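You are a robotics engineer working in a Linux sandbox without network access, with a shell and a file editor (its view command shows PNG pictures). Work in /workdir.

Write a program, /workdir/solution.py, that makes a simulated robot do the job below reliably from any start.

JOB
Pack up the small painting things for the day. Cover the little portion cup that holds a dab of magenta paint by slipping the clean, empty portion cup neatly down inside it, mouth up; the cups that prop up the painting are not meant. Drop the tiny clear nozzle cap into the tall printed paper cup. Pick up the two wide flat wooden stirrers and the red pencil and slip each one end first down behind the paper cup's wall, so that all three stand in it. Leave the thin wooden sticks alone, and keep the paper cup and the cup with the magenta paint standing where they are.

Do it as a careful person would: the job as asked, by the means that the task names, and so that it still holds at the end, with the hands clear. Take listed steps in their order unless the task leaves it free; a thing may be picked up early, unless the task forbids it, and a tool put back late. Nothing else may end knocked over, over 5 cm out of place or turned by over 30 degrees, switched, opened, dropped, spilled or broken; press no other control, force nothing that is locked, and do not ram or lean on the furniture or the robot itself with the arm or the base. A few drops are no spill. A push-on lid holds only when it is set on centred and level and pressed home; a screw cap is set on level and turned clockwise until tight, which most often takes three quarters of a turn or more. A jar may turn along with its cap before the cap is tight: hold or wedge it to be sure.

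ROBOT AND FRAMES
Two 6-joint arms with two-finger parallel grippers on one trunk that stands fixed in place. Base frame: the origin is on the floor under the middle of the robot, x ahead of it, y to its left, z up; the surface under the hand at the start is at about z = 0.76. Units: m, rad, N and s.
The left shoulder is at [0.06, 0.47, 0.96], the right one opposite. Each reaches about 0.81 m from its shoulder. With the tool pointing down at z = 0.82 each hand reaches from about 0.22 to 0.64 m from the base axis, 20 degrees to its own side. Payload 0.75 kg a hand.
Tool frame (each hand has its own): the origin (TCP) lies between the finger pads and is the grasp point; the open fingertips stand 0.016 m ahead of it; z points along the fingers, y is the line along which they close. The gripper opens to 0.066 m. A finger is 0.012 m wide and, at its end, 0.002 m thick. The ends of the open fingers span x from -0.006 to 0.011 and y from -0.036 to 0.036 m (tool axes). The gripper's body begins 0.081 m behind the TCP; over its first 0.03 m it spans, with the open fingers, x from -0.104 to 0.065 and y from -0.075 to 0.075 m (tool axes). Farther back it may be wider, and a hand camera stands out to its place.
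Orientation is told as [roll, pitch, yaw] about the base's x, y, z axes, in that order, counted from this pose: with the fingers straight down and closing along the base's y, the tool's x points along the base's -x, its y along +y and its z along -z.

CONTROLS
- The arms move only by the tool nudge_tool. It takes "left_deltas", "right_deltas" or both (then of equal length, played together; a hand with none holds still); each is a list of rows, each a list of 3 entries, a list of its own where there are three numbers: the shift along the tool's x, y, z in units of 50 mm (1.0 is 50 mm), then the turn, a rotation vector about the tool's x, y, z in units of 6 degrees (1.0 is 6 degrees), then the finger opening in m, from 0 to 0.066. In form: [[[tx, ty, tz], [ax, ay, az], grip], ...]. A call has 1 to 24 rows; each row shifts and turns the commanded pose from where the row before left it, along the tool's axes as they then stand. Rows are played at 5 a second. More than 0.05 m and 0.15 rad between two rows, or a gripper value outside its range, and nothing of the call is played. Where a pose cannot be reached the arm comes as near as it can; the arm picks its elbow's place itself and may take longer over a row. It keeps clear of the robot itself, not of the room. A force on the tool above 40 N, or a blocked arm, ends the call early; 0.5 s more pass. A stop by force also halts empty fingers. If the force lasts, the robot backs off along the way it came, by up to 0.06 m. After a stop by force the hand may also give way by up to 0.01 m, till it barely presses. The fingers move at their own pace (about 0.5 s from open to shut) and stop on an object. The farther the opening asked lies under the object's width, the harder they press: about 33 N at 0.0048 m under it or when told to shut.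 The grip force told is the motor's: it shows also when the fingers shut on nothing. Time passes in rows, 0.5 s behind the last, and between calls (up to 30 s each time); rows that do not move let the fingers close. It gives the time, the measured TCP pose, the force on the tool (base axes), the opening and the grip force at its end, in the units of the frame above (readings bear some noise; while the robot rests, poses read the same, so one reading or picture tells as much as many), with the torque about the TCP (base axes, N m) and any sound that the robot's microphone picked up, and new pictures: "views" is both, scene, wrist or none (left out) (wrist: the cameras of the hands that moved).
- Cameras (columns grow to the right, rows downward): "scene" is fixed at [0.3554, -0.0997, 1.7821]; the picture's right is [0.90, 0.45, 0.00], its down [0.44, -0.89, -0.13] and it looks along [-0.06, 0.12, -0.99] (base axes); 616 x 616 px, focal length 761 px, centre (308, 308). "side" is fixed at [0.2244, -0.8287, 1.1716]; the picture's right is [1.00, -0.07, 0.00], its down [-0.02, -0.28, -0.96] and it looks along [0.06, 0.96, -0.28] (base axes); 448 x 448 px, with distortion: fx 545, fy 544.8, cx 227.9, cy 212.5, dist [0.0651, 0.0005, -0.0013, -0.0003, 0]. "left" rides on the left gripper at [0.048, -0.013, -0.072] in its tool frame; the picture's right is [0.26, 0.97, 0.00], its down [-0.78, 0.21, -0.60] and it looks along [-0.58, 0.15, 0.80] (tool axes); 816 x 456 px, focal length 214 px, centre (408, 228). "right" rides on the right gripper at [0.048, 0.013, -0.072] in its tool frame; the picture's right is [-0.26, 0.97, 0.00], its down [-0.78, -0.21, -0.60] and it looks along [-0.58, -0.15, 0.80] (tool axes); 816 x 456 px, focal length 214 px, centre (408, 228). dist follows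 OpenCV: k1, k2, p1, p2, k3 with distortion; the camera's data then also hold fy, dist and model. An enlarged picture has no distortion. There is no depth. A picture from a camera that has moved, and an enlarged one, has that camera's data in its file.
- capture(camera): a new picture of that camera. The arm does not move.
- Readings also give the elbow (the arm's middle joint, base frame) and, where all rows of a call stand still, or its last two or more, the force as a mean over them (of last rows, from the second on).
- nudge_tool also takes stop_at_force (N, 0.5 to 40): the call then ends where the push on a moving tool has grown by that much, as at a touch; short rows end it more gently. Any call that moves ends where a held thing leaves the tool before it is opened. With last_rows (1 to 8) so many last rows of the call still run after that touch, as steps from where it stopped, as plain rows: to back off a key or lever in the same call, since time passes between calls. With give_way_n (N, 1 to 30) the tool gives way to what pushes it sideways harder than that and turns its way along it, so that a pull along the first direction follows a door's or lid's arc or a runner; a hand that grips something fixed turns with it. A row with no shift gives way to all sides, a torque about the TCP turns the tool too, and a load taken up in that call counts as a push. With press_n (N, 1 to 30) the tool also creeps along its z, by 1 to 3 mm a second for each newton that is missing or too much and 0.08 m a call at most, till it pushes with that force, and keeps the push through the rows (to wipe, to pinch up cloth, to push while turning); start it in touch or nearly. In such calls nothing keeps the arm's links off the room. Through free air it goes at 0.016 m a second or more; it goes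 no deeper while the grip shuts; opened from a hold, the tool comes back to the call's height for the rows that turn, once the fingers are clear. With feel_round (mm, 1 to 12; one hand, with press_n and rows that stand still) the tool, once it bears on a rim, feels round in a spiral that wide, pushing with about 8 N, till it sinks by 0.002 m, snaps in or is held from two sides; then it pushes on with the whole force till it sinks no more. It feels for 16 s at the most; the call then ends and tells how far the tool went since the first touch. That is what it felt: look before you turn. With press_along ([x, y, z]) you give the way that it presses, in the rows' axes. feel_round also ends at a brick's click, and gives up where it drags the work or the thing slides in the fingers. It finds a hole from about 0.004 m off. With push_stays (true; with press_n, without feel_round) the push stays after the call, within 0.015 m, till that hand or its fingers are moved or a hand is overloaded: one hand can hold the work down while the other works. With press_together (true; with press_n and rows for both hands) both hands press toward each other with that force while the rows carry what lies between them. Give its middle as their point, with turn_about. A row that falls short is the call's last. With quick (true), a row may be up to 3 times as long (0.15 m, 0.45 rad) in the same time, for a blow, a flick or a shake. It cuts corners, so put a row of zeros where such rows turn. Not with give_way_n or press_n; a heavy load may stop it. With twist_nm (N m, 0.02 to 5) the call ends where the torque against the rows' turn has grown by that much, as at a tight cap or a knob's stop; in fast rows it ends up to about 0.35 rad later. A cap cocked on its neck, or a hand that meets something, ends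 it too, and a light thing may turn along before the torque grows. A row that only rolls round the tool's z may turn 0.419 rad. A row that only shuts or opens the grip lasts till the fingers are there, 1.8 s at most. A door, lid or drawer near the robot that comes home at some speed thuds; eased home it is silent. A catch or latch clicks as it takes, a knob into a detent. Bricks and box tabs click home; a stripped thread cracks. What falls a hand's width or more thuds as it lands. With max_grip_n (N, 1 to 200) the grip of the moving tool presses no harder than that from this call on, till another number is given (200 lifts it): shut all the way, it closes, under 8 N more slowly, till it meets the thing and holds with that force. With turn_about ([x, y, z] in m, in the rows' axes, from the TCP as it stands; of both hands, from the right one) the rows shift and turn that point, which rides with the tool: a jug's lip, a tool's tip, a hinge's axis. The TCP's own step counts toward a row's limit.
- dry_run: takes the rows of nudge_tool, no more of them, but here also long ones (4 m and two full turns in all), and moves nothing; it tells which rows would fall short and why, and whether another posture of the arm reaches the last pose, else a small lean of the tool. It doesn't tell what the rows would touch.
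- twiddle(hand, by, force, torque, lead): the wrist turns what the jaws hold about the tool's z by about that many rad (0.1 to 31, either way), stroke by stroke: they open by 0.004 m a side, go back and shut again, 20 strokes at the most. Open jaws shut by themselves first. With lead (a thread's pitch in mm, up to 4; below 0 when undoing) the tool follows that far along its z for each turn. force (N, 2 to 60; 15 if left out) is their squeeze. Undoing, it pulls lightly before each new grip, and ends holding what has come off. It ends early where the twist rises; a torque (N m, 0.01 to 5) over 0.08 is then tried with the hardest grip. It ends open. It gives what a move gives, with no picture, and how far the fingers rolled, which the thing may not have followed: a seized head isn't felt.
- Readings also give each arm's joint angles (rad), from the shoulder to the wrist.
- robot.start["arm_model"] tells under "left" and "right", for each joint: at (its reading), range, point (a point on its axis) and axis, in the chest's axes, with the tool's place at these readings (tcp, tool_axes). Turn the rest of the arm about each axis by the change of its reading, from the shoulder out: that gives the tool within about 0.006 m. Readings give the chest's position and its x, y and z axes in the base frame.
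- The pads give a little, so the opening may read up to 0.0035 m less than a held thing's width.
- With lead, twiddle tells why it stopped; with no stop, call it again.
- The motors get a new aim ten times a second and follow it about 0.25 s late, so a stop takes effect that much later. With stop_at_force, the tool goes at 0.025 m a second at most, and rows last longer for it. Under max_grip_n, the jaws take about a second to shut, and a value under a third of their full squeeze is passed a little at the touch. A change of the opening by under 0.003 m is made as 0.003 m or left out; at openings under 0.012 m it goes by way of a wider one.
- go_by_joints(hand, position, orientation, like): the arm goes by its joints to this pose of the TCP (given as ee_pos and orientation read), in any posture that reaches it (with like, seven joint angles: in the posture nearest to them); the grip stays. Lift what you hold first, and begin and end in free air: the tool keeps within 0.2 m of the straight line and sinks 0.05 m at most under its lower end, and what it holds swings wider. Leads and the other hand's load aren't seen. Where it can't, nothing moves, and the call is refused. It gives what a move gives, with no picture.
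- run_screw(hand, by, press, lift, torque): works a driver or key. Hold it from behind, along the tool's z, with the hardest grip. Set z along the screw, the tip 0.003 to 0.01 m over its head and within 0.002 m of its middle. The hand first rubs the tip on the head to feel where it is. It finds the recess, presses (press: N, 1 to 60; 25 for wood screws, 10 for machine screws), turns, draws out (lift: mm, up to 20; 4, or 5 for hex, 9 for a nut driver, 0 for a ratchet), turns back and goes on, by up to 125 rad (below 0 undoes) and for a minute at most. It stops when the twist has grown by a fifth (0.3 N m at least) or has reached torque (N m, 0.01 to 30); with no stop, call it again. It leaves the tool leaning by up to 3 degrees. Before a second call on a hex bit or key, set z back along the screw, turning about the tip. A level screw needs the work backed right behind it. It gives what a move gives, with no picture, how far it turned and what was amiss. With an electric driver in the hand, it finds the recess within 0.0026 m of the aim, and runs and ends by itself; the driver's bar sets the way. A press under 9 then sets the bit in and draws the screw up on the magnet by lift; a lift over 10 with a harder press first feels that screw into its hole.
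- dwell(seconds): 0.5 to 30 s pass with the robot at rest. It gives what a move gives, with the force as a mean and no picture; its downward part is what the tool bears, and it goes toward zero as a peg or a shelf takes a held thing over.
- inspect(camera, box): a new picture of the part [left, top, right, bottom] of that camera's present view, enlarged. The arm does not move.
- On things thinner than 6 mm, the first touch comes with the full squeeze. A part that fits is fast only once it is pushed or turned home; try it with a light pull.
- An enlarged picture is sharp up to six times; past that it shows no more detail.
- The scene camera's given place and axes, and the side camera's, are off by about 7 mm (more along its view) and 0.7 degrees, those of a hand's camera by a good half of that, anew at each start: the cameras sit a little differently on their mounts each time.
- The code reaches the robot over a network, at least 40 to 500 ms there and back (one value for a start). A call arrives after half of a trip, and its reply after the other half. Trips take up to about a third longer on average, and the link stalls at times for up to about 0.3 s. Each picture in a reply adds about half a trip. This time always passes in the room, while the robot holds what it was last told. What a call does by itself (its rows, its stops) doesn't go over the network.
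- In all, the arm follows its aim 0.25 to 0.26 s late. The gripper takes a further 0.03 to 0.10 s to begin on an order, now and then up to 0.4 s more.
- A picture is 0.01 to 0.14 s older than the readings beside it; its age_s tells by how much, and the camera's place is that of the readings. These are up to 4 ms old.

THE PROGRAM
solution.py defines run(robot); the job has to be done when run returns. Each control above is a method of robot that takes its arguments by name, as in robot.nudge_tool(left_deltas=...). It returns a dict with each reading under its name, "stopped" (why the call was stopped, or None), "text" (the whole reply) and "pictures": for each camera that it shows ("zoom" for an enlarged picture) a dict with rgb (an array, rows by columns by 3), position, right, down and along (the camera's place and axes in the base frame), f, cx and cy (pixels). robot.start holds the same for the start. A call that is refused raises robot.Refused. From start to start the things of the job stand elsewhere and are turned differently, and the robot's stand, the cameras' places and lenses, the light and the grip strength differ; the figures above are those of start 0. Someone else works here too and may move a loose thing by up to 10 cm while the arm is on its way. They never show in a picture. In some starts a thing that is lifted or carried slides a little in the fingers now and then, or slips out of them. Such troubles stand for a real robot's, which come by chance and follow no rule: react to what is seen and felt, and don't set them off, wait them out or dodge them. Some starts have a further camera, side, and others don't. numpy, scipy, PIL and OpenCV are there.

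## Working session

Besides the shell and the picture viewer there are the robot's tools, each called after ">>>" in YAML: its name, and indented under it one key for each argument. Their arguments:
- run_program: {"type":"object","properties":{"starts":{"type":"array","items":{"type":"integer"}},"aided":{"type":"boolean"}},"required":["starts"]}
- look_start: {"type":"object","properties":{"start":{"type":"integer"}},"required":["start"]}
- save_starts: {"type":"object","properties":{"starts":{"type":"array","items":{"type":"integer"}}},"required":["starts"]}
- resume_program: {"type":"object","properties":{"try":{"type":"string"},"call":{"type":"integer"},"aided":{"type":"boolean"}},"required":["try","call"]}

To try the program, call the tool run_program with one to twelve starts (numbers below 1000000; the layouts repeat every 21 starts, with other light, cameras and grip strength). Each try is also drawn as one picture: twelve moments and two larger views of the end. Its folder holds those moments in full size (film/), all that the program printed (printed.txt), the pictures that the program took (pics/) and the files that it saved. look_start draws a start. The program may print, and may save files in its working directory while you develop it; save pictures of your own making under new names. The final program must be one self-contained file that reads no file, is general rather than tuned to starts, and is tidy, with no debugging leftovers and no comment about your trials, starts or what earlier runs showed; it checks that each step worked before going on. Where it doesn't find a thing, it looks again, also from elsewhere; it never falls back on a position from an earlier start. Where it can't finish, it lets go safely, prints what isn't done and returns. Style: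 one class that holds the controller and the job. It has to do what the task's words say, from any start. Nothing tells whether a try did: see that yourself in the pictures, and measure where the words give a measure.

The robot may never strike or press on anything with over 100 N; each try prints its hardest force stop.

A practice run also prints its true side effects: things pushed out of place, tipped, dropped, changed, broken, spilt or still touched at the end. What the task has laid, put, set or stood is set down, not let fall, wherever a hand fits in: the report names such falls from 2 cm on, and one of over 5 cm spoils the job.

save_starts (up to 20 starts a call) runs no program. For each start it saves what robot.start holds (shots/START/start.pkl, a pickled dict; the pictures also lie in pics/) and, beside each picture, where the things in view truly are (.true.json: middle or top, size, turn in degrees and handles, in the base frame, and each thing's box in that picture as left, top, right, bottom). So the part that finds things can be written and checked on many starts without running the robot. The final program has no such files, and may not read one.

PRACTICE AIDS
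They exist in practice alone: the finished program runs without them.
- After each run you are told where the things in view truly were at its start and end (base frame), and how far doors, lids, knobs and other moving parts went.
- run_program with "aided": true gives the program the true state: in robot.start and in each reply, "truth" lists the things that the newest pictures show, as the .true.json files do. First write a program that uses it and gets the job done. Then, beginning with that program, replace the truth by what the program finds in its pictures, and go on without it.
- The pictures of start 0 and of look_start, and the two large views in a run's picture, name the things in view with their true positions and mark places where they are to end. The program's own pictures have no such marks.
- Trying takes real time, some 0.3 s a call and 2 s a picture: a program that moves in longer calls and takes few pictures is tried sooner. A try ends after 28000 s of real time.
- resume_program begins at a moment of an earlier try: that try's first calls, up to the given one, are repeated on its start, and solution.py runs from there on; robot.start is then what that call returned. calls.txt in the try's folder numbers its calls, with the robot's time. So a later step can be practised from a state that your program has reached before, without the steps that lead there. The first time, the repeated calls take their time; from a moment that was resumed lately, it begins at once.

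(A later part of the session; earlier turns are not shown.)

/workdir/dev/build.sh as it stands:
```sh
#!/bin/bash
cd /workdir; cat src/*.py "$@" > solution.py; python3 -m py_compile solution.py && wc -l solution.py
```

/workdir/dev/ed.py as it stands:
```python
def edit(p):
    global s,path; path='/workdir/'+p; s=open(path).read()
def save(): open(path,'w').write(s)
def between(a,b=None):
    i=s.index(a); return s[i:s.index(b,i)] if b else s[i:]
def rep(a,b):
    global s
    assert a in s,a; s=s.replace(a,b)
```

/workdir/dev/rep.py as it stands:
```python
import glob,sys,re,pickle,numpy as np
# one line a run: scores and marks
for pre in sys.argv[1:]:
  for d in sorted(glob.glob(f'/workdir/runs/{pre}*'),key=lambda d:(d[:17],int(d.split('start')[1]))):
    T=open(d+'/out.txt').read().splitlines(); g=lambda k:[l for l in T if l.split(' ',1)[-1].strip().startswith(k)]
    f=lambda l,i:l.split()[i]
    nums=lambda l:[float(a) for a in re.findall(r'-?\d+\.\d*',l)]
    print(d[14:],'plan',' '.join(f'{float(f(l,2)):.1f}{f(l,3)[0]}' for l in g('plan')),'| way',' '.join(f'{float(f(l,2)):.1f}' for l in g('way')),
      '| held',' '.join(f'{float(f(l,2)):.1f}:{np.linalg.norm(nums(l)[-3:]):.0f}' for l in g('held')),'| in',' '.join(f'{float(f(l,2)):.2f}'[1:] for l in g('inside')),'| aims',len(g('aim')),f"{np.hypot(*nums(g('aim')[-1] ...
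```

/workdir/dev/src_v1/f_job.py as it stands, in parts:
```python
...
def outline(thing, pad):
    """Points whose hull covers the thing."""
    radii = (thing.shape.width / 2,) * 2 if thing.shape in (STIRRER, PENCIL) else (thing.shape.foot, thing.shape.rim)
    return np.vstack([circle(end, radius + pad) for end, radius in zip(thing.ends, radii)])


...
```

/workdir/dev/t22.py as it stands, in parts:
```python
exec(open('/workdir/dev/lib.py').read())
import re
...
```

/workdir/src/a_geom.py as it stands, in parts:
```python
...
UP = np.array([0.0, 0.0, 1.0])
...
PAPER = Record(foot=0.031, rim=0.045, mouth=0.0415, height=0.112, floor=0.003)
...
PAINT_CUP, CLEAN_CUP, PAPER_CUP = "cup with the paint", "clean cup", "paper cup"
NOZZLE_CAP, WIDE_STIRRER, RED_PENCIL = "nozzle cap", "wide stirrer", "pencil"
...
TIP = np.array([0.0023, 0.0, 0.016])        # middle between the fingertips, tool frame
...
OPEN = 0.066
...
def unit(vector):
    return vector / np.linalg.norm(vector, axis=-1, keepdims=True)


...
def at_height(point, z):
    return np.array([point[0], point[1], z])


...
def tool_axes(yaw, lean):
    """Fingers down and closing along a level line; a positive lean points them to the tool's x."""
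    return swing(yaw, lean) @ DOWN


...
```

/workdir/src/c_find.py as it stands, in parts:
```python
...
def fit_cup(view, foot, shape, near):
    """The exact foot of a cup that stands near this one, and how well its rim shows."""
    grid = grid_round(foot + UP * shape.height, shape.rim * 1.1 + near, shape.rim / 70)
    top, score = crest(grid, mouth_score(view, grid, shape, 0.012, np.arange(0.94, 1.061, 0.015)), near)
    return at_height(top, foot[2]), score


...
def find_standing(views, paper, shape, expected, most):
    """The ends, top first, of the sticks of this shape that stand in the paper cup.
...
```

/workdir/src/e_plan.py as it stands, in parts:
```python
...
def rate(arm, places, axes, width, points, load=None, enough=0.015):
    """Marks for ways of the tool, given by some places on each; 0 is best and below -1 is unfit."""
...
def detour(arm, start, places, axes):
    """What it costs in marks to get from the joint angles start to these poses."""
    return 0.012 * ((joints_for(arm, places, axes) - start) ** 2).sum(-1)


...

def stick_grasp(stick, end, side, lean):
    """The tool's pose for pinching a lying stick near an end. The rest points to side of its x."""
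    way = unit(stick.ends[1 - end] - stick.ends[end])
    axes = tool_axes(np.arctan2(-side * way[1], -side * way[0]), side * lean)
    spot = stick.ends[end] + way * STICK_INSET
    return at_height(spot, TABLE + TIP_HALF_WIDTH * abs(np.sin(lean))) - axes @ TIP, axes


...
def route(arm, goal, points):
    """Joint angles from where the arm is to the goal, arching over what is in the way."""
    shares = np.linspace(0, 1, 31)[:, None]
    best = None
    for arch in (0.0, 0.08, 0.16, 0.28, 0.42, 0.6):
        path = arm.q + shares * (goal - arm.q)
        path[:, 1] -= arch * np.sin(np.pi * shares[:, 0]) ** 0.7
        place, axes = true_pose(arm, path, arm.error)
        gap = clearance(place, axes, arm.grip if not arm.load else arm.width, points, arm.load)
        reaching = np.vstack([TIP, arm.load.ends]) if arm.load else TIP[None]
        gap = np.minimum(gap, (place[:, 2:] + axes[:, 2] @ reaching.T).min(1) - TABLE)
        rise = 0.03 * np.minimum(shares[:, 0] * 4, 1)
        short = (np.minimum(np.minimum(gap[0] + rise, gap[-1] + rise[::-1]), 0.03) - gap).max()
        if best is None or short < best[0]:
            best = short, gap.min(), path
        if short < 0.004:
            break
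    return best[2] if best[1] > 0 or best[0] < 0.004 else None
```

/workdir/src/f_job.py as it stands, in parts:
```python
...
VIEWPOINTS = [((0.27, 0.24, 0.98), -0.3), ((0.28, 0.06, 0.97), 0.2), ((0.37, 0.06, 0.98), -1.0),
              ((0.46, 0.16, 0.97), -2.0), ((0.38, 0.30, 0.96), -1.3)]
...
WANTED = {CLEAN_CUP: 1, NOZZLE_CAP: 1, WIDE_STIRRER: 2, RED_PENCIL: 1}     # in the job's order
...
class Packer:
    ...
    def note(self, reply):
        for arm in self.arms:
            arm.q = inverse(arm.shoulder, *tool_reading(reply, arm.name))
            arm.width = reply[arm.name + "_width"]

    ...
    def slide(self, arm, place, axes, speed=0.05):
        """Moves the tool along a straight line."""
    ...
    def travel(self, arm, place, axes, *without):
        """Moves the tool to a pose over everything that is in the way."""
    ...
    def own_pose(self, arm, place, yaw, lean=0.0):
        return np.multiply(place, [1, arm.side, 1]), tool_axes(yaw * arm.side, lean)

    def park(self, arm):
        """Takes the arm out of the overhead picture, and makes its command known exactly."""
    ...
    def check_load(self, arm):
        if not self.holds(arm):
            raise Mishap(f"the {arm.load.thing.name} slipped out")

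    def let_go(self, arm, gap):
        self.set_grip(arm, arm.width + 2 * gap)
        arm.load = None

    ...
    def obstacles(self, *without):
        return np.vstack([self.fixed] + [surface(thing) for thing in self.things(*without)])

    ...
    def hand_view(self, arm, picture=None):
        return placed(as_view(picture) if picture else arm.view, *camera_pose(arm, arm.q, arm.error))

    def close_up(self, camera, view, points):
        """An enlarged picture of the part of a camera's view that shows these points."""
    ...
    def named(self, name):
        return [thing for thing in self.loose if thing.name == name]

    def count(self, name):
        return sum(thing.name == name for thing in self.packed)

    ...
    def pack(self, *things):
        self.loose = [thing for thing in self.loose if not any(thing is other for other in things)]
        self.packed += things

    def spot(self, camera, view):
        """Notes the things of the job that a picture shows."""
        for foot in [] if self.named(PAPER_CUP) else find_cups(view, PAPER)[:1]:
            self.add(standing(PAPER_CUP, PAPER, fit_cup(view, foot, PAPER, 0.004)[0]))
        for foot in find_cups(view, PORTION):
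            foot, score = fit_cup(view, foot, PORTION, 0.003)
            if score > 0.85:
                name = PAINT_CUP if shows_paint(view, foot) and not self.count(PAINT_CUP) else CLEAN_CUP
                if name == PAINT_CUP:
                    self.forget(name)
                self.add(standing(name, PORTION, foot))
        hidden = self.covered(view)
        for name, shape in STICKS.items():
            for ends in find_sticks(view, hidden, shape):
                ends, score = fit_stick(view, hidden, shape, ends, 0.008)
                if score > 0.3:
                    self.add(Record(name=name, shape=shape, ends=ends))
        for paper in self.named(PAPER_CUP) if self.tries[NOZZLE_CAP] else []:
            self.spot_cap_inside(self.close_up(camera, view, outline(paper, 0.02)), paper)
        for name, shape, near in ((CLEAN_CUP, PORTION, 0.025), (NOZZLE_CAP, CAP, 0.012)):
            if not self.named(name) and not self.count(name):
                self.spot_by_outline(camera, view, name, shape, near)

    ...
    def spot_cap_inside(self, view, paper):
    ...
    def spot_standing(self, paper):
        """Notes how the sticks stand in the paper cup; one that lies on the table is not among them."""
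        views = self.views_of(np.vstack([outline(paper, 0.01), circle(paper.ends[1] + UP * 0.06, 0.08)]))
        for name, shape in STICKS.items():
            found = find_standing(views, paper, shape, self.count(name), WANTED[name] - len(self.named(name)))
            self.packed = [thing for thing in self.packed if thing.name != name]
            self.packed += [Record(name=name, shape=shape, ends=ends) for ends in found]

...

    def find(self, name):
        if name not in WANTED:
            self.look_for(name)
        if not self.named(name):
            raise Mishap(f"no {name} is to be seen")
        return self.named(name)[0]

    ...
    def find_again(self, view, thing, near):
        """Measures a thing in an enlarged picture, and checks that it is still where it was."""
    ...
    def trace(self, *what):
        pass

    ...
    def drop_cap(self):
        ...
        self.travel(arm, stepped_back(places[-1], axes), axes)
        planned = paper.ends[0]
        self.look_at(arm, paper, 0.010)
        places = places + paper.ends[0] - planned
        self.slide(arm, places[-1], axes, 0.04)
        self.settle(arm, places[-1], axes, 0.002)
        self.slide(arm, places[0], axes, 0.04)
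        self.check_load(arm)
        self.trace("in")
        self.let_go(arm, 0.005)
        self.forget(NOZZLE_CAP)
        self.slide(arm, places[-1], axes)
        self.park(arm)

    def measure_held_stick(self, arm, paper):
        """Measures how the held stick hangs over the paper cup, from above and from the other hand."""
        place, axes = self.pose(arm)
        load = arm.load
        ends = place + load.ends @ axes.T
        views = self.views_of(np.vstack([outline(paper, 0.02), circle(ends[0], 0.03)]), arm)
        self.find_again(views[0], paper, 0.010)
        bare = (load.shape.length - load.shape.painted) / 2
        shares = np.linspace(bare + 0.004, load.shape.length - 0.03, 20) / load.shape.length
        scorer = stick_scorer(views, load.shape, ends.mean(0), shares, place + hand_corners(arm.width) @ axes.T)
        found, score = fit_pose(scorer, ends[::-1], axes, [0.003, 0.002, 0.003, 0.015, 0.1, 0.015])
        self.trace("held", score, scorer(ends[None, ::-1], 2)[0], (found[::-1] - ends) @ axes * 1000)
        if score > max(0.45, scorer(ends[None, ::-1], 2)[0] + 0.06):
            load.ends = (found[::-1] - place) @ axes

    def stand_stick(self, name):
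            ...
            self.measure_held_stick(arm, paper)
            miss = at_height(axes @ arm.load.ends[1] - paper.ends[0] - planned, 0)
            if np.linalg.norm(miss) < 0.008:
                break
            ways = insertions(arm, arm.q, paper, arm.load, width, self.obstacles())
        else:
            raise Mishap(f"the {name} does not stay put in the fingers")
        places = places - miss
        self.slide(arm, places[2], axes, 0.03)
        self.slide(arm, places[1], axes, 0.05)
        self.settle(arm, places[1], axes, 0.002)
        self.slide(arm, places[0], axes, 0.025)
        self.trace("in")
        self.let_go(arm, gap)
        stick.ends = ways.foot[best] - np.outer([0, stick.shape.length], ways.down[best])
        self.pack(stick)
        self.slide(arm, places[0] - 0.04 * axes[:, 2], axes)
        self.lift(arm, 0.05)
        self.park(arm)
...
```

```bash
cd /workdir; cp -r src dev/src_ctx4; cat > /tmp/e.py <<'EOF'
import sys; sys.path.insert(0,'/workdir/dev')
import ed
from ed import edit, save, between, rep
edit('src/e_plan.py')
rep('''        if best is None or short < best[0]:
            best = short, gap.min(), path
        if short < 0.004:
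            break
    return best[2] if best[1] > 0 or best[0] < 0.004 else None
''','''        if short < 0.004:
            return path
        if gap.min() > 0:
            tight.append((short + 0.02 * arch, path))
    return min(tight, key=lambda option: option[0])[1] if tight else None
''')
rep('''    best = None
    for arch in''','''    tight = []
    for arch in''')
rep('''def stick_grasp(''','''def lookout(arm, spot, points):
    """The tool's pose that puts its camera about at this spot, looking down; None if there is none."""
    yaws, leans, inwards = np.array(list(product(
        np.radians(np.arange(-180, 180, 15.0)), np.radians(np.arange(0, 31, 10.0)), [0.0, 0.02, 0.04]))).T
    axes = tool_axes(yaws, leans)
    spots = spot + np.outer(inwards, unit(at_height(arm.shoulder - spot, 0)))
    places = spots - axes @ (TIP - arm.camera_axes @ arm.tip_in_camera)
    marks = rate(arm, places[:, None], axes, OPEN, points) - detour(arm, arm.q, places, axes)
    best = (marks - 2 * (leans - 0.25) ** 2 - 6 * inwards).argmax()
    return (places[best], axes[best]) if marks[best] > -1 else None


def stick_grasp(''')
save()
edit('src/f_job.py')
rep(between('''        for arm in self.arms:
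            poses = [self.own_pose''','''    def find(self'''),'''        def missing():
            return not self.named(name) and self.count(name) < WANTED.get(name, 1)

        for arm in self.arms:
            for paper in self.named(PAPER_CUP) if name == NOZZLE_CAP and missing() else []:
                self.peer_into(arm, paper)
            for viewpoint in VIEWPOINTS:
                if missing():
                    self.travel(arm, *self.own_pose(arm, *viewpoint))
                    picture = self.robot.capture(camera=arm.name)["pictures"][arm.name]
                    self.spot(arm.name, self.hand_view(arm, picture))
            if not arm.parked:
                self.park(arm)

    def peer_into(self, arm, paper):
        """Looks for the cap on the paper cup's floor, if this hand can get over it."""
        pose = lookout(arm, paper.ends[1] + UP * 0.13, self.obstacles())
        if pose:
            self.travel(arm, *pose)
            self.spot_cap_inside(self.close_up(arm.name, self.hand_view(arm), outline(paper, 0.005)), paper)

''')
rep('''        self.slide(arm, places[-1], axes)
        self.park(arm)
''','''        self.slide(arm, places[-1], axes)
        self.peer_into(arm, paper)
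        self.park(arm)
''')
rep('''        for paper in self.named(PAPER_CUP) if self.tries[NOZZLE_CAP] else []:
''','''        for paper in self.named(PAPER_CUP) if self.tries[NOZZLE_CAP] and not self.count(NOZZLE_CAP) else []:
''')
rep('''        self.find_again(views[0], paper, 0.010)
''','''        if fit_cup(views[1], paper.ends[0], PAPER, 0.010)[1] < 0.5:
            self.find_again(views[0], paper, 0.010)
''')
rep('''        """Notes how the sticks stand in the paper cup; one that lies on the table is not among them."""''',
'''        """Notes how the sticks stand in the paper cup; two stirrers may rest face to face as one."""''')
rep('''            found = find_standing(views, paper, shape, self.count(name), WANTED[name] - len(self.named(name)))
''','''            most = WANTED[name] - len(self.named(name))
            found = find_standing(views, paper, shape, self.count(name), most)
            found += found[-1:] * (min(self.count(name), most) - len(found))
''')
rep('''        self.trace("in")
        self.let_go(arm, gap)
        stick.ends = ways.foot[best] - np.outer([0, stick.shape.length], ways.down[best])
        self.pack(stick)
''','''        self.trace("in")
        self.check_load(arm)
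        self.let_go(arm, gap)
        stick.ends = ways.foot[best] - np.outer([0, stick.shape.length], ways.down[best])
        self.pack(stick)
''')
save()
EOF
python3 /tmp/e.py && dev/build.sh dev/hooks.py; cat dev/t22.py; grep -h "find_again paper" runs/01[3-6]*/out.txt | awk '{print $5}' | sort -n | awk '{a[NR]=$1} END{print NR, a[1], a[int(NR/10)], a[int(NR/2)], a[NR]}'
```

```text
1757 solution.py
exec(open('/workdir/dev/lib.py').read())
import re
ims=[]
for d in sorted(glob.glob('/workdir/runs/01[34]*')):
    ns=[int(m[1]) for l in open(d+'/out.txt') for m in [re.match(r'\[(\d+)\] find_again paper cup ([\d.]+)',l)] if m and float(m[2])<0.55]
    L=pickle.load(open(d+'/log.pkl','rb')); paper=None
    for kind,n,tag,v,r in L:
        if kind=='survey': paper=[e for nm,e in r['things'] if nm==PAPER_CUP][0]
        if kind=='zoom' and n in ns:
            v=Record(**v); print(d[-2:],n,tag,round(fit_cup(v,paper[0],PAPER,0.01)[1],2),np.array([fit_cup(v,paper[0]+r*heading(a),PAPER,0.01)[1] for r in (0.02,0.05) for a in np.arange(4)*1.57]))
            im=v.rgb[...,::-1].copy(); cv2.polylines(im,[project(v,circle(paper[1],0.045,48)).astype(np.int32)],True,(0,255,0),1); ims.append(im)
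mont(ims[:6],3,'/workdir/dev/v.png',450)
72 0.151 0.194 0.628 0.807
```

```bash
cd /workdir; cat > /tmp/e.py <<'EOF'
import sys; sys.path.insert(0,'/workdir/dev')
from ed import edit, save, between, rep
edit('src/f_job.py')
rep('''        self.trace("in")
        self.check_load(arm)
        self.let_go(arm, gap)
''','''        self.trace("in")
        self.let_go(arm, gap)
''')
rep('''        self.slide(arm, places[2], axes, 0.03)
''','''        self.slide(arm, places[2], axes, 0.03)
        self.check_load(arm)
''')
save()
EOF
python3 /tmp/e.py && dev/build.sh dev/hooks.py
```

```text
1757 solution.py
```

>>> run_program:
  starts: [21,22,23,24,25,26,27,28]
  aided: true

```text
start 21: the program ran to its end; ended at 870 s after 487 calls; force stops 0; side effects: none; picture: runs/017_start21/film.png
truly, at the start (base frame, m): clean portion cup middle [0.395, 0.032, 0.777], turned 85.0 degrees; clean portion cup middle [0.289, 0.059, 0.777], turned -141.0 degrees; nozzle cap middle [0.334, -0.04, 0.775], turned 0.0 degrees; paper cup middle [0.425, -0.057, 0.816], turned 87.0 degrees; wide stirrer middle [0.405, 0.16, 0.761], turned -177.0 degrees; wide stirrer middle [0.332, 0.117, 0.761], turned -3.0 degrees; pencil middle [0.391, -0.196, 0.764], turned -132.0 degrees
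truly, at the end (base frame, m): clean portion cup middle [0.381, 0.031, 0.777], turned 85.0 degrees; clean portion cup middle [0.289, 0.059, 0.777], turned -141.0 degrees; nozzle cap middle [0.432, -0.057, 0.78], turned -10.0 degrees; paper cup middle [0.425, -0.057, 0.816], turned 87.0 degrees; wide stirrer middle [0.395, -0.058, 0.838], turned 164.0 degrees; wide stirrer middle [0.412, -0.031, 0.839], turned -67.0 degrees; pencil middle [0.409, -0.086, 0.849], turned -109.0 degrees; lid middle [0.55, -0.45, 0.842], turned -90.0 degrees; black paint tub middle [0.55, -0.45, 0.803], turned -90.0 degrees
Setback: the two portion cups are not where they should be.
Setback: the two portion cups are not where they should be.
Setback: the two portion cups are not where they should be.
Setback: the two portion cups are not where they should be.
Setback: the two portion cups are not where they should be.
Setback: the left arm stopped: stopped in row 9 (left hand): the held thing left the tool; the commanded pose is now the measured one.
Setback: the left arm stopped: stopped in row 10 (left hand): the held thing left the tool; the commanded pose is now the measured one.
Setback: the left arm stopped: stopped in row 8 (left hand): the held thing left the tool; the commanded pose is now the measured one.
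Setback: the left arm stopped: stopped in row 4 (left hand): the held thing left the tool; the commanded pose is now the measured one.
Setback: the left arm stopped: stopped in row 4 (left hand): the held thing left the tool; the commanded pose is now the measured one.
Setback: the left arm stopped: stopped in row 4 (left hand): the held thing left the tool; the commanded pose is now the measured one.
Not done: the clean cup is not packed.

start 22: the program ran to its end; ended at 666 s after 321 calls; force stops 6, the hardest at 40 N; side effects: none; picture: runs/017_start22/film.png
truly, at the start (base frame, m): clean portion cup middle [0.506, 0.09, 0.777], turned 102.0 degrees; clean portion cup middle [0.401, 0.095, 0.777], turned 145.0 degrees; nozzle cap middle [0.368, -0.089, 0.775], turned 111.0 degrees; paper cup middle [0.506, -0.004, 0.816], turned 7.0 degrees; wide stirrer middle [0.484, 0.214, 0.761], turned 12.0 degrees; wide stirrer middle [0.44, 0.17, 0.761], turned 0.0 degrees; pencil middle [0.498, -0.12, 0.764], turned -154.0 degrees
truly, at the end (base frame, m): clean portion cup middle [0.401, 0.095, 0.799], turned 102.0 degrees; clean portion cup middle [0.401, 0.095, 0.777], turned 145.0 degrees; nozzle cap middle [0.503, 0.007, 0.772], turned -19.0 degrees; paper cup middle [0.506, -0.004, 0.816], turned 7.0 degrees; wide stirrer middle [0.513, -0.03, 0.836], turned 90.0 degrees; wide stirrer middle [0.495, -0.034, 0.839], turned 68.0 degrees; pencil middle [0.538, -0.003, 0.849], turned -4.0 degrees; lid middle [0.65, -0.4, 0.842], turned -90.0 degrees
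Setback: the right arm stopped: stopped in row 3 (right hand): the force on the tool passed its limit at 40 N (the readings are from after the stop); the commanded pose is now the measured one.
Setback: the right arm stopped: stopped in row 3 (right hand): the force on the tool passed its limit at 40 N (the readings are from after the stop); the commanded pose is now the measured one.
Setback: the right arm stopped: stopped in row 3 (right hand): the force on the tool passed its limit at 40 N (the readings are from after the stop); the commanded pose is now the measured one.
Setback: the right arm stopped: stopped in row 3 (right hand): the force on the tool passed its limit at 40 N (the readings are from after the stop); the commanded pose is now the measured one.
Setback: the right arm stopped: stopped in row 4 (right hand): the force on the tool passed its limit at 40 N (the readings are from after the stop); the commanded pose is now the measured one.
Setback: the right arm stopped: stopped in row 4 (right hand): the force on the tool passed its limit at 40 N (the readings are from after the stop); the commanded pose is now the measured one.

start 23: the program ran to its end; ended at 404 s after 218 calls; force stops 0; side effects: none; picture: runs/017_start23/film.png
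truly, at the start (base frame, m): clean portion cup middle [0.409, 0.037, 0.777], turned 22.0 degrees; clean portion cup middle [0.288, 0.05, 0.777], turned 72.0 degrees; nozzle cap middle [0.323, -0.015, 0.775], turned -6.0 degrees; paper cup middle [0.42, -0.06, 0.816], turned -90.0 degrees; wide stirrer middle [0.402, 0.176, 0.761], turned 16.0 degrees; wide stirrer middle [0.34, 0.12, 0.761], turned 0.0 degrees; pencil middle [0.378, -0.191, 0.764], turned 179.0 degrees
truly, at the end (base frame, m): clean portion cup middle [0.289, 0.052, 0.799], turned 14.0 degrees; clean portion cup middle [0.289, 0.052, 0.777], turned 72.0 degrees; nozzle cap middle [0.427, -0.072, 0.78], turned 5.0 degrees; paper cup middle [0.42, -0.06, 0.816], turned -90.0 degrees; wide stirrer middle [0.426, -0.03, 0.838], turned -130.0 degrees; wide stirrer middle [0.391, -0.065, 0.837], turned 175.0 degrees; pencil middle [0.449, -0.05, 0.848], turned 21.0 degrees; lid middle [0.55, -0.45, 0.842], turned -90.0 degrees; black paint tub middle [0.55, -0.45, 0.803], turned -90.0 degrees
Setback: the clean cup is not where it was.

start 24: the program ran to its end; ended at 362 s after 204 calls; force stops 0; side effects: none; picture: runs/017_start24/film.png
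truly, at the start (base frame, m): clean portion cup middle [0.5, 0.05, 0.777], turned -90.0 degrees; clean portion cup middle [0.428, 0.055, 0.777], turned 123.0 degrees; nozzle cap middle [0.374, -0.011, 0.775], turned -110.0 degrees; paper cup middle [0.52, -0.06, 0.816], turned -90.0 degrees; wide stirrer middle [0.506, 0.188, 0.761], turned -21.0 degrees; wide stirrer middle [0.433, 0.126, 0.761], turned 170.0 degrees; pencil middle [0.491, -0.172, 0.764], turned -12.0 degrees
truly, at the end (base frame, m): clean portion cup middle [0.428, 0.055, 0.799], turned -90.0 degrees; clean portion cup middle [0.428, 0.055, 0.777], turned 123.0 degrees; nozzle cap middle [0.538, -0.052, 0.78], turned -98.0 degrees; paper cup middle [0.52, -0.06, 0.816], turned -90.0 degrees; wide stirrer middle [0.497, -0.052, 0.835], turned -64.0 degrees; wide stirrer middle [0.529, -0.07, 0.829], turned -53.0 degrees; pencil middle [0.514, -0.092, 0.85], turned 83.0 degrees; lid middle [0.65, -0.45, 0.842], turned -90.0 degrees

start 25: the program ran to its end; ended at 372 s after 195 calls; force stops 0; side effects: none; picture: runs/017_start25/film.png
truly, at the start (base frame, m): clean portion cup middle [0.432, 0.032, 0.777], turned 34.0 degrees; clean portion cup middle [0.35, 0.04, 0.777], turned -90.0 degrees; nozzle cap middle [0.35, -0.124, 0.775], turned -96.0 degrees; paper cup middle [0.454, -0.079, 0.816], turned 180.0 degrees; wide stirrer middle [0.45, 0.17, 0.761], turned 0.0 degrees; wide stirrer middle [0.394, 0.133, 0.761], turned -11.0 degrees; pencil middle [0.454, -0.168, 0.764], turned 20.0 degrees
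truly, at the end (base frame, m): clean portion cup middle [0.35, 0.04, 0.799], turned 33.0 degrees; clean portion cup middle [0.35, 0.04, 0.777], turned -90.0 degrees; nozzle cap middle [0.469, -0.083, 0.78], turned -98.0 degrees; paper cup middle [0.454, -0.079, 0.816], turned 180.0 degrees; wide stirrer middle [0.477, -0.059, 0.839], turned -134.0 degrees; wide stirrer middle [0.433, -0.072, 0.834], turned 162.0 degrees; pencil middle [0.438, -0.108, 0.85], turned 57.0 degrees; lid middle [0.6, -0.45, 0.842], turned -90.0 degrees; black paint tub middle [0.6, -0.45, 0.803], turned -90.0 degrees

start 26: the program ran to its end; ended at 440 s after 215 calls; force stops 0; side effects: none; picture: runs/017_start26/film.png
truly, at the start (base frame, m): clean portion cup middle [0.419, 0.045, 0.777], turned 53.0 degrees; clean portion cup middle [0.311, 0.052, 0.777], turned 178.0 degrees; nozzle cap middle [0.275, -0.076, 0.775], turned -3.0 degrees; paper cup middle [0.42, -0.06, 0.816], turned -90.0 degrees; wide stirrer middle [0.419, 0.173, 0.761], turned -7.0 degrees; wide stirrer middle [0.34, 0.12, 0.761], turned 0.0 degrees; pencil middle [0.4, -0.19, 0.764], turned -90.0 degrees; small riser cup middle [0.629, 0.103, 0.78], turned -90.0 degrees
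truly, at the end (base frame, m): clean portion cup middle [0.311, 0.052, 0.799], turned 52.0 degrees; clean portion cup middle [0.311, 0.052, 0.777], turned 178.0 degrees; nozzle cap middle [0.433, -0.051, 0.78], turned -29.0 degrees; paper cup middle [0.42, -0.06, 0.816], turned -90.0 degrees; wide stirrer middle [0.409, -0.089, 0.838], turned -102.0 degrees; wide stirrer middle [0.445, -0.075, 0.837], turned 0.0 degrees; pencil middle [0.393, -0.043, 0.849], turned 149.0 degrees; lid middle [0.55, -0.45, 0.842], turned -90.0 degrees; black paint tub middle [0.55, -0.45, 0.803], turned -90.0 degrees

start 27: the program ran to its end; ended at 441 s after 223 calls; force stops 0; side effects: none; picture: runs/017_start27/film.png
truly, at the start (base frame, m): clean portion cup middle [0.442, -0.007, 0.777], turned -54.0 degrees; clean portion cup middle [0.337, 0.005, 0.777], turned 97.0 degrees; nozzle cap middle [0.295, -0.18, 0.775], turned -62.0 degrees; paper cup middle [0.421, -0.106, 0.816], turned 6.0 degrees; wide stirrer middle [0.43, 0.136, 0.761], turned 177.0 degrees; wide stirrer middle [0.39, 0.07, 0.761], turned 0.0 degrees; pencil middle [0.461, -0.22, 0.764], turned 25.0 degrees
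truly, at the end (base frame, m): clean portion cup middle [0.337, 0.005, 0.799], turned -55.0 degrees; clean portion cup middle [0.337, 0.005, 0.777], turned 97.0 degrees; nozzle cap middle [0.437, -0.105, 0.78], turned -32.0 degrees; paper cup middle [0.421, -0.106, 0.816], turned 6.0 degrees; wide stirrer middle [0.423, -0.137, 0.839], turned -64.0 degrees; wide stirrer middle [0.398, -0.115, 0.838], turned 19.0 degrees; pencil middle [0.421, -0.073, 0.85], turned 97.0 degrees; lid middle [0.6, -0.5, 0.842], turned -90.0 degrees; black paint tub middle [0.6, -0.5, 0.803], turned -90.0 degrees
Setback: the wide stirrer is not where it was.

start 28: the program ran to its end; ended at 419 s after 207 calls; force stops 0; side effects: none; picture: runs/017_start28/film.png
truly, at the start (base frame, m): clean portion cup middle [0.449, 0.108, 0.777], turned -45.0 degrees; clean portion cup middle [0.35, 0.09, 0.777], turned -90.0 degrees; nozzle cap middle [0.332, -0.063, 0.775], turned 32.0 degrees; paper cup middle [0.476, 0.007, 0.816], turned 3.0 degrees; wide stirrer middle [0.45, 0.22, 0.761], turned 0.0 degrees; wide stirrer middle [0.39, 0.17, 0.761], turned 0.0 degrees; pencil middle [0.469, -0.138, 0.764], turned 70.0 degrees; lid middle [0.6, -0.4, 0.842], turned -90.0 degrees
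truly, at the end (base frame, m): clean portion cup middle [0.349, 0.087, 0.799], turned -40.0 degrees; clean portion cup middle [0.349, 0.087, 0.777], turned -88.0 degrees; nozzle cap middle [0.476, 0.005, 0.772], turned -54.0 degrees; paper cup middle [0.478, 0.007, 0.816], turned -2.0 degrees; wide stirrer middle [0.497, 0.028, 0.837], turned 9.0 degrees; wide stirrer middle [0.506, -0.007, 0.839], turned -2.0 degrees; pencil middle [0.446, 0.018, 0.85], turned -20.0 degrees; lid middle [0.6, -0.4, 0.842], turned -90.0 degrees; black paint tub middle [0.6, -0.4, 0.803], turned -90.0 degrees
```

```bash
cd /workdir; python3 dev/rep.py 017; grep -v settle runs/017_start21/out.txt | cut -c1-230 | sed -n 8,60p
```

```text
017_start21 plan -0.0l -0.0l -0.0l -0.0l -0.0l -0.2r -0.3l -0.3l -0.3l -0.4l -0.4l -0.4l -0.4l -0.4l -0.4r | way -0.2 -0.2 -0.1 -0.3 -0.3 | held 0.6:9 0.6:1 0.5:2 0.9:2 | in .53 | aims 5 27.6 |  cap rer rer cil
017_start22 plan -0.0l -0.2r -0.3r -0.2r -0.2r -0.3r -0.6l -1.0l -1.0r | way -0.6 -1.0 -0.9 | held 0.8:4 0.9:6 0.6:0 | in .15 .15 .15 .15 .49 | aims 3 0.2 |  cup int cap rer rer cil
017_start23 plan -0.0l -0.1l -0.2r -0.2l -0.3l -1.0r | way -0.2 -0.2 -1.0 | held 0.9:6 0.6:8 0.9:4 | in .38 | aims 3 0.7 |  cup int cap rer rer cil
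017_start24 plan -0.0l -0.1r -0.5l -0.7l -1.0r | way -0.5 -0.6 -1.0 | held 0.9:4 0.9:5 1.0:1 | in .35 | aims 3 0.4 |  cup int cap rer rer cil
017_start25 plan -0.0l -0.1r -0.5l -0.9l -0.8r | way -0.5 -0.8 -0.7 | held 0.8:4 0.8:7 1.0:1 | in .46 | aims 3 0.6 |  cup int cap rer rer cil
017_start26 plan -0.0l -0.1r -0.2l -0.3l -0.2r | way -0.2 -0.2 -0.2 | held 0.7:2 0.9:8 0.9:2 | in .45 | aims 3 0.7 |  cup int cap rer rer cil
017_start27 plan -0.0l -0.1r -0.2l -0.3l -0.9l -0.3r | way -0.2 -0.6 -0.3 | held 0.8:5 0.7:3 0.9:5 | in .45 | aims 3 0.5 |  cup int cap rer rer cil
017_start28 plan -0.0l -0.2r -0.9l -1.2l -1.2r | way -0.9 -1.2 -1.1 | held 0.8:5 0.7:5 0.9:1 | in .52 | aims 3 0.4 |  cup int cap rer rer cil
[34] right cam [ 2.68  6.75 -5.86] off [ 0.42 -0.46  0.48  0.85 -1.9   1.51  0.2   0.01 -0.  ] [ 0.17 -1.24 -0.06  0.15  0.19  0.01] [-0.05 -0.3   0.06]
[34] plan -0.018 left [-0.03 -0.17 -0.98] [-0.03 -0.17 -0.98]
[37] learn [12, 17, 13, 12, 10, 14, 12, 17, 17, 9, 7] median 0.857 0.893 scene [-3.67 -3.4  -6.35  7.42 -4.19  1.25]
[38] find_again clean cup 0.99 [[0.71 2.92 0.  ] [0.71 2.92 0.  ]]
[40] find_again clean cup 0.988 [[0.24 1.57 0.  ] [0.24 1.57 0.  ]]
[42] taken left [396.61  37.55 797.83] w 39.9 F [-0.1 -0.1  4.6] 2.6
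[46] find_again cup with the paint 0.99 [[0.58 4.77 0.  ] [0.58 4.77 0.  ]]
[47] aim 0.209 0.573 [[-1.55 -0.18  0.79] [-1.04 -0.17  0.7 ]] [ 0.24 -0.41  0.31] [ -5.26 -27.82  11.3 ]
[47] MISHAP the two portion cups are not where they should be
[57] specks nozzle cap [0.47]
[57] survey 32 er cup[427 -54] an cup[396  33]  paint[291  61] tirrer[332 119] tirrer[406 163] pencil[ 390 -198] le cap[335 -38] | packed  4.1
[57] plan -0.018 left [-0.03 -0.17 -0.98] [-0.03 -0.17 -0.98]
[60] learn [12, 17, 13, 12, 10, 14, 12, 17, 17, 9, 7, 7] median 0.908 0.884 scene [-3.64 -3.01 -7.08  6.47 -4.55 -0.19]
[61] find_again clean cup 0.99 [[0.47 2.05 0.  ] [0.47 2.05 0.  ]]
[63] find_again clean cup 0.987 [[0.39 1.   0.  ] [0.39 1.   0.  ]]
[65] taken left [396.06  36.38 796.62] w 39.1 F [-6.1  7.4  3.8] 4.3
[69] find_again cup with the paint 0.99 [[0.23 3.42 0.  ] [0.23 3.42 0.  ]]
[70] aim 0.19 0.557 [[-2.82 -0.15  1.01] [-1.36 -0.14  0.78]] [ 0.28 -0.88  0.17] [ -4.7  -28.13  10.3 ]
[70] MISHAP the two portion cups are not where they should be
[80] specks nozzle cap [0.46]
[80] survey 26 er cup[428 -55] an cup[393  34]  paint[291  60] tirrer[333 119] tirrer[407 162] pencil[ 391 -198] le cap[336 -38] | packed  4.2
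[80] plan -0.018 left [-0.03 -0.17 -0.98] [-0.03 -0.17 -0.98]
[83] learn [12, 17, 13, 12, 10, 14, 12, 17, 17, 9, 7, 7, 6] median 0.942 0.915 scene [-4.38 -2.71 -7.88  6.17 -5.27 -0.47]
[84] find_again clean cup 0.99 [[-0.13  1.61  0.  ] [-0.13  1.61  0.  ]]
[86] find_again clean cup 0.988 [[0.34 1.   0.  ] [0.34 1.   0.  ]]
[91] taken left [394.05  35.53 799.  ] w 39.5 F [-10.1  12.    1.5] 3.9
[95] find_again cup with the paint 0.984 [[-0.43  2.89  0.  ] [-0.43  2.89  0.  ]]
[96] aim 0.183 0.542 [[-2.37 -0.17  0.26] [-1.2  -0.17  0.07]] [ 0.21 -0.69 -0.28] [ -4.23 -25.96  12.05]
[96] MISHAP the two portion cups are not where they should be
[106] specks nozzle cap [0.45]
[106] survey 32 er cup[428 -55] an cup[389  34]  paint[292  60] tirrer[334 118] tirrer[407 162] pencil[ 391 -198] le cap[336 -38] | packed  4.2
[106] plan -0.018 left [-0.03 -0.17 -0.98] [-0.03 -0.17 -0.98]
[109] learn [12, 17, 13, 12, 10, 14, 12, 17, 17, 9, 7, 7, 6, 6] median 0.985 0.925 scene [-4.02 -2.58 -8.27  5.94 -4.85 -0.63]
[110] find_again clean cup 0.991 [[-0.43  1.55  0.  ] [-0.43  1.55  0.  ]]
[114] find_again clean cup 0.986 [[0.49 0.81 0.  ] [0.49 0.81 0.  ]]
[116] taken left [389.3   35.25 797.48] w 39.1 F [-3.4  3.   4.3] 6.4
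[120] find_again cup with the paint 0.989 [[-0.51  2.34  0.  ] [-0.51  2.34  0.  ]]
[121] aim 0.215 0.536 [[-2.32 -0.27  1.94] [-0.91 -0.24  1.72]] [ 0.13 -0.57 -0.06] [ -3.33 -26.26  11.46]
[121] MISHAP the two portion cups are not where they should be
[131] specks nozzle cap [0.45]
[131] survey 31 er cup[428 -55] an cup[386  32]  paint[292  60] tirrer[334 118] tirrer[407 161] pencil[ 391 -198] le cap[336 -38] | packed  4.2
[131] plan -0.018 left [ 0.   -0.17 -0.98] [ 0.   -0.17 -0.98]
[134] learn [12, 17, 13, 12, 10, 14, 12, 17, 17, 9, 7, 7, 6, 6, 6] median 0.986 0.927 scene [-4.37 -2.83 -8.5   6.17 -5.22 -0.7 ]
[135] find_again clean cup 0.991 [[-0.87  1.73  0.  ] [-0.87  1.73  0.  ]]
[137] find_again clean cup 0.982 [[0.7  0.38 0.  ] [0.7  0.38 0.  ]]
[139] taken left [386.1   34.51 796.04] w 39.1 F [ 1.7 -1.4  3.9] 4.3
[143] find_again cup with the paint 0.979 [[-1.14  2.37  0.  ] [-1.14  2.37  0.  ]]
[144] aim 0.179 0.559 [[-3.49 -0.18  2.02] [-1.8  -0.18  1.78]] [ 0.33 -0.7  -0.34] [  1.48 -27.56   9.79]
[144] MISHAP the two portion cups are not where they should be
[154] specks nozzle cap [0.46]
[154] survey 29 er cup[428 -55] an cup[384  32]  paint[292  60] tirrer[334 118] tirrer[407 161] pencil[ 391 -198] le cap[336 -38] | packed  4.0
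[154] plan -0.176 right [ 0.34 -0.07 -0.94]
[157] learn [12, 17, 13, 12, 10, 14, 12, 17, 17, 9, 7, 7, 6, 6, 6, 9] median 0.973 0.914 scene [-3.79 -2.53 -8.21  6.32 -5.56  0.38]
```

```bash
cd /workdir; cut -c1-230 runs/017_start22/out.txt | grep -n -B12 -A3 STOPPED | head -90
```

```text
25-[59] lower left [404.35  91.29 821.06] w 40.3 F [ 1.3 -2.   4.7] 3.3
26-[63] find_again clean cup 0.539 [[-0.46 -0.53 -0.3 ] [ 0.32 -0.05 -0.31]]
27-[69] specks nozzle cap [0.42]
28-[69] survey 33 er cup[508  -8] tirrer[444 166] tirrer[488 210] pencil[ 494 -127] le cap[369 -92] | packed cup int 4.1
29-[69] plan -0.173 right [ 0.  0. -1.]
30-[72] learn [10, 13, 16, 12, 16, 7, 8, 17, 15, 14, 6, 13] median 0.598 0.925 scene [ 2.19 -0.26 -4.46 -4.97 -3.62 -8.3 ]
31-[73] find_again nozzle cap 0.419 [[ 0.19 -0.1  -0.09] [ 0.17 -0.12 -0.09]]
32-[74]   settle [1.08 0.59 0.27] 0 [1.08 0.59 0.27] [-0.07 -0.19  0.01]
33-[75] find_again nozzle cap 0.369 [[ 1.25  0.56 -0.02] [ 1.26  0.55 -0.02]]
34-[77]   settle [0.6  0.29 0.64] 0 [0.6  0.29 0.64] [ 0.39 -0.28  0.12]
35-[78] taken right [370.38 -91.28 780.94] w 14.5 F [-0.3 -1.   6.3] 6.6
36-[82] find_again paper cup 0.546 [[ 0.19 -0.89  0.  ] [ 0.19 -0.89  0.  ]]
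37:[83] STOPPED stopped in row 3 (right hand): the force on the tool passed its limit at 40 N (the readings are from after the stop); the commanded pose is now the measured one
38-[83] MISHAP the right arm stopped: stopped in row 3 (right hand): the force on the tool passed its limit at 40 N (the readings are from after the stop); the commanded pose is now the measured one
39-[93] inside 0.146 [[-0.6   2.09 11.1 ] [ 4.13 30.7  10.81]]
40-[94] specks nozzle cap [0.38]
41-[94] survey 29 er cup[509  -8] tirrer[444 166] tirrer[488 210] pencil[ 495 -127] le cap[394 -78] | packed cup int 6.3
42-[94] plan -0.26 right [ 0.14  0.22 -0.97]
43-[97] learn [10, 13, 16, 12, 16, 7, 8, 17, 15, 14, 6, 13, 11] median 0.624 0.93 scene [ 1.75 -0.5  -4.05 -4.7  -4.11 -8.44]
44-[98] find_again nozzle cap 0.343 [[ 0.33  1.08 -0.29] [ 1.11  0.56 -0.32]]
45-[99]   settle [-0.32  0.68  0.5 ] 0 [-0.32  0.68  0.5 ] [-0.07  0.02  0.21]
46-[100] find_again nozzle cap 0.319 [[-0.01  1.6  -0.22] [ 0.46  1.26 -0.23]]
47-[102]   settle [ 0.15 -0.11  0.23] 0 [ 0.15 -0.11  0.23] [-0.08  0.11  0.13]
48-[103] taken right [394.08 -76.55 778.72] w 14.7 F [ 1.4 -0.6  5.5] 6.3
49-[107] find_again paper cup 0.543 [[-0.2  -0.17  0.  ] [-0.2  -0.17  0.  ]]
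50:[108] STOPPED stopped in row 3 (right hand): the force on the tool passed its limit at 40 N (the readings are from after the stop); the commanded pose is now the measured one
51-[108] MISHAP the right arm stopped: stopped in row 3 (right hand): the force on the tool passed its limit at 40 N (the readings are from after the stop); the commanded pose is now the measured one
52-[118] inside 0.149 [[-10.48  21.14   3.02] [-10.42  21.09  32.02]]
53-[119] specks nozzle cap [0.37]
54-[119] survey 30 er cup[509  -8] tirrer[444 166] tirrer[488 210] pencil[ 495 -127] le cap[395 -62] | packed cup int 6.1
55-[119] plan -0.214 right [ 0.12  0.23 -0.97]
56-[122] learn [10, 13, 16, 12, 16, 7, 8, 17, 15, 14, 6, 13, 11, 12] median 0.656 0.941 scene [ 1.32 -0.28 -4.17 -5.19 -4.39 -8.75]
57-[123] find_again nozzle cap 0.36 [[ 0.11  1.49 -0.16] [ 0.69  1.19 -0.16]]
58-[124]   settle [ 1.13 -0.73  0.47] 0 [ 1.13 -0.73  0.47] [ 0.03 -0.19  0.34]
59-[125] find_again nozzle cap 0.303 [[ 0.55  0.54 -0.15] [ 0.29  0.67 -0.16]]
60-[127]   settle [-0.57 -1.   -0.12] 0 [-0.57 -1.   -0.12] [-0.13 -0.02  0.09]
61-[128] taken right [395.44 -62.41 778.82] w 15.0 F [-1.1 -1.1  5.8] 5.6
62-[132] find_again paper cup 0.554 [[-0.36 -0.42  0.  ] [-0.36 -0.42  0.  ]]
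63:[133] STOPPED stopped in row 3 (right hand): the force on the tool passed its limit at 40 N (the readings are from after the stop); the commanded pose is now the measured one
64-[133] MISHAP the right arm stopped: stopped in row 3 (right hand): the force on the tool passed its limit at 40 N (the readings are from after the stop); the commanded pose is now the measured one
65-[143] inside 0.15 [[-10.52  21.04   2.98] [-10.48  20.96  31.98]]
66-[148] specks nozzle cap [0.33 0.14 0.14 0.12 0.14]
67-[148] survey 29 er cup[508  -8] tirrer[444 166] tirrer[488 210] pencil[ 494 -127] le cap[393 -47] | packed cup int 10.7
68-[148] plan -0.189 right [ 0.06  0.16 -0.98]
69-[151] learn [10, 13, 16, 12, 16, 7, 8, 17, 15, 14, 6, 13, 11, 12, 8] median 0.667 0.944 scene [ 1.06 -0.65 -4.52 -4.99 -4.44 -9.07]
70-[152] find_again nozzle cap 0.284 [[-0.56 -1.27 -0.05] [-0.72 -1.22 -0.05]]
71-[154]   settle [-0.86  2.19  1.16] 1 [-0.01 -0.23 -1.26] [-0.36 -0.38  0.13]
72-[155] find_again nozzle cap 0.306 [[-0.7   2.28 -0.07] [ 0.95  1.67 -0.08]]
73-[157]   settle [0.17 0.77 1.23] 0 [0.17 0.77 1.23] [ 0.23 -0.07  0.21]
74-[158] taken right [391.63 -45.71 777.78] w 14.7 F [-3.  -3.5  4.3] 5.3
75-[162] find_again paper cup 0.545 [[-0.66 -0.85  0.  ] [-0.66 -0.85  0.  ]]
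76:[163] STOPPED stopped in row 3 (right hand): the force on the tool passed its limit at 40 N (the readings are from after the stop); the commanded pose is now the measured one
77-[163] MISHAP the right arm stopped: stopped in row 3 (right hand): the force on the tool passed its limit at 40 N (the readings are from after the stop); the commanded pose is now the measured one
78:[165] STOPPED stopped in row 4 (right hand): the force on the tool passed its limit at 40 N (the readings are from after the stop); the commanded pose is now the measured one
79-[165] MISHAP the right arm stopped: stopped in row 4 (right hand): the force on the tool passed its limit at 40 N (the readings are from after the stop); the commanded pose is now the measured one
80:[167] STOPPED stopped in row 4 (right hand): the force on the tool passed its limit at 40 N (the readings are from after the stop); the commanded pose is now the measured one
81-[167] MISHAP the right arm stopped: stopped in row 4 (right hand): the force on the tool passed its limit at 40 N (the readings are from after the stop); the commanded pose is now the measured one
82-[177] inside 0.148 [[-0.36  2.8  11.06] [ 3.42 31.55 10.83]]
83-[182] specks nozzle cap [0.34 0.14 0.12 0.15 0.11]
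```

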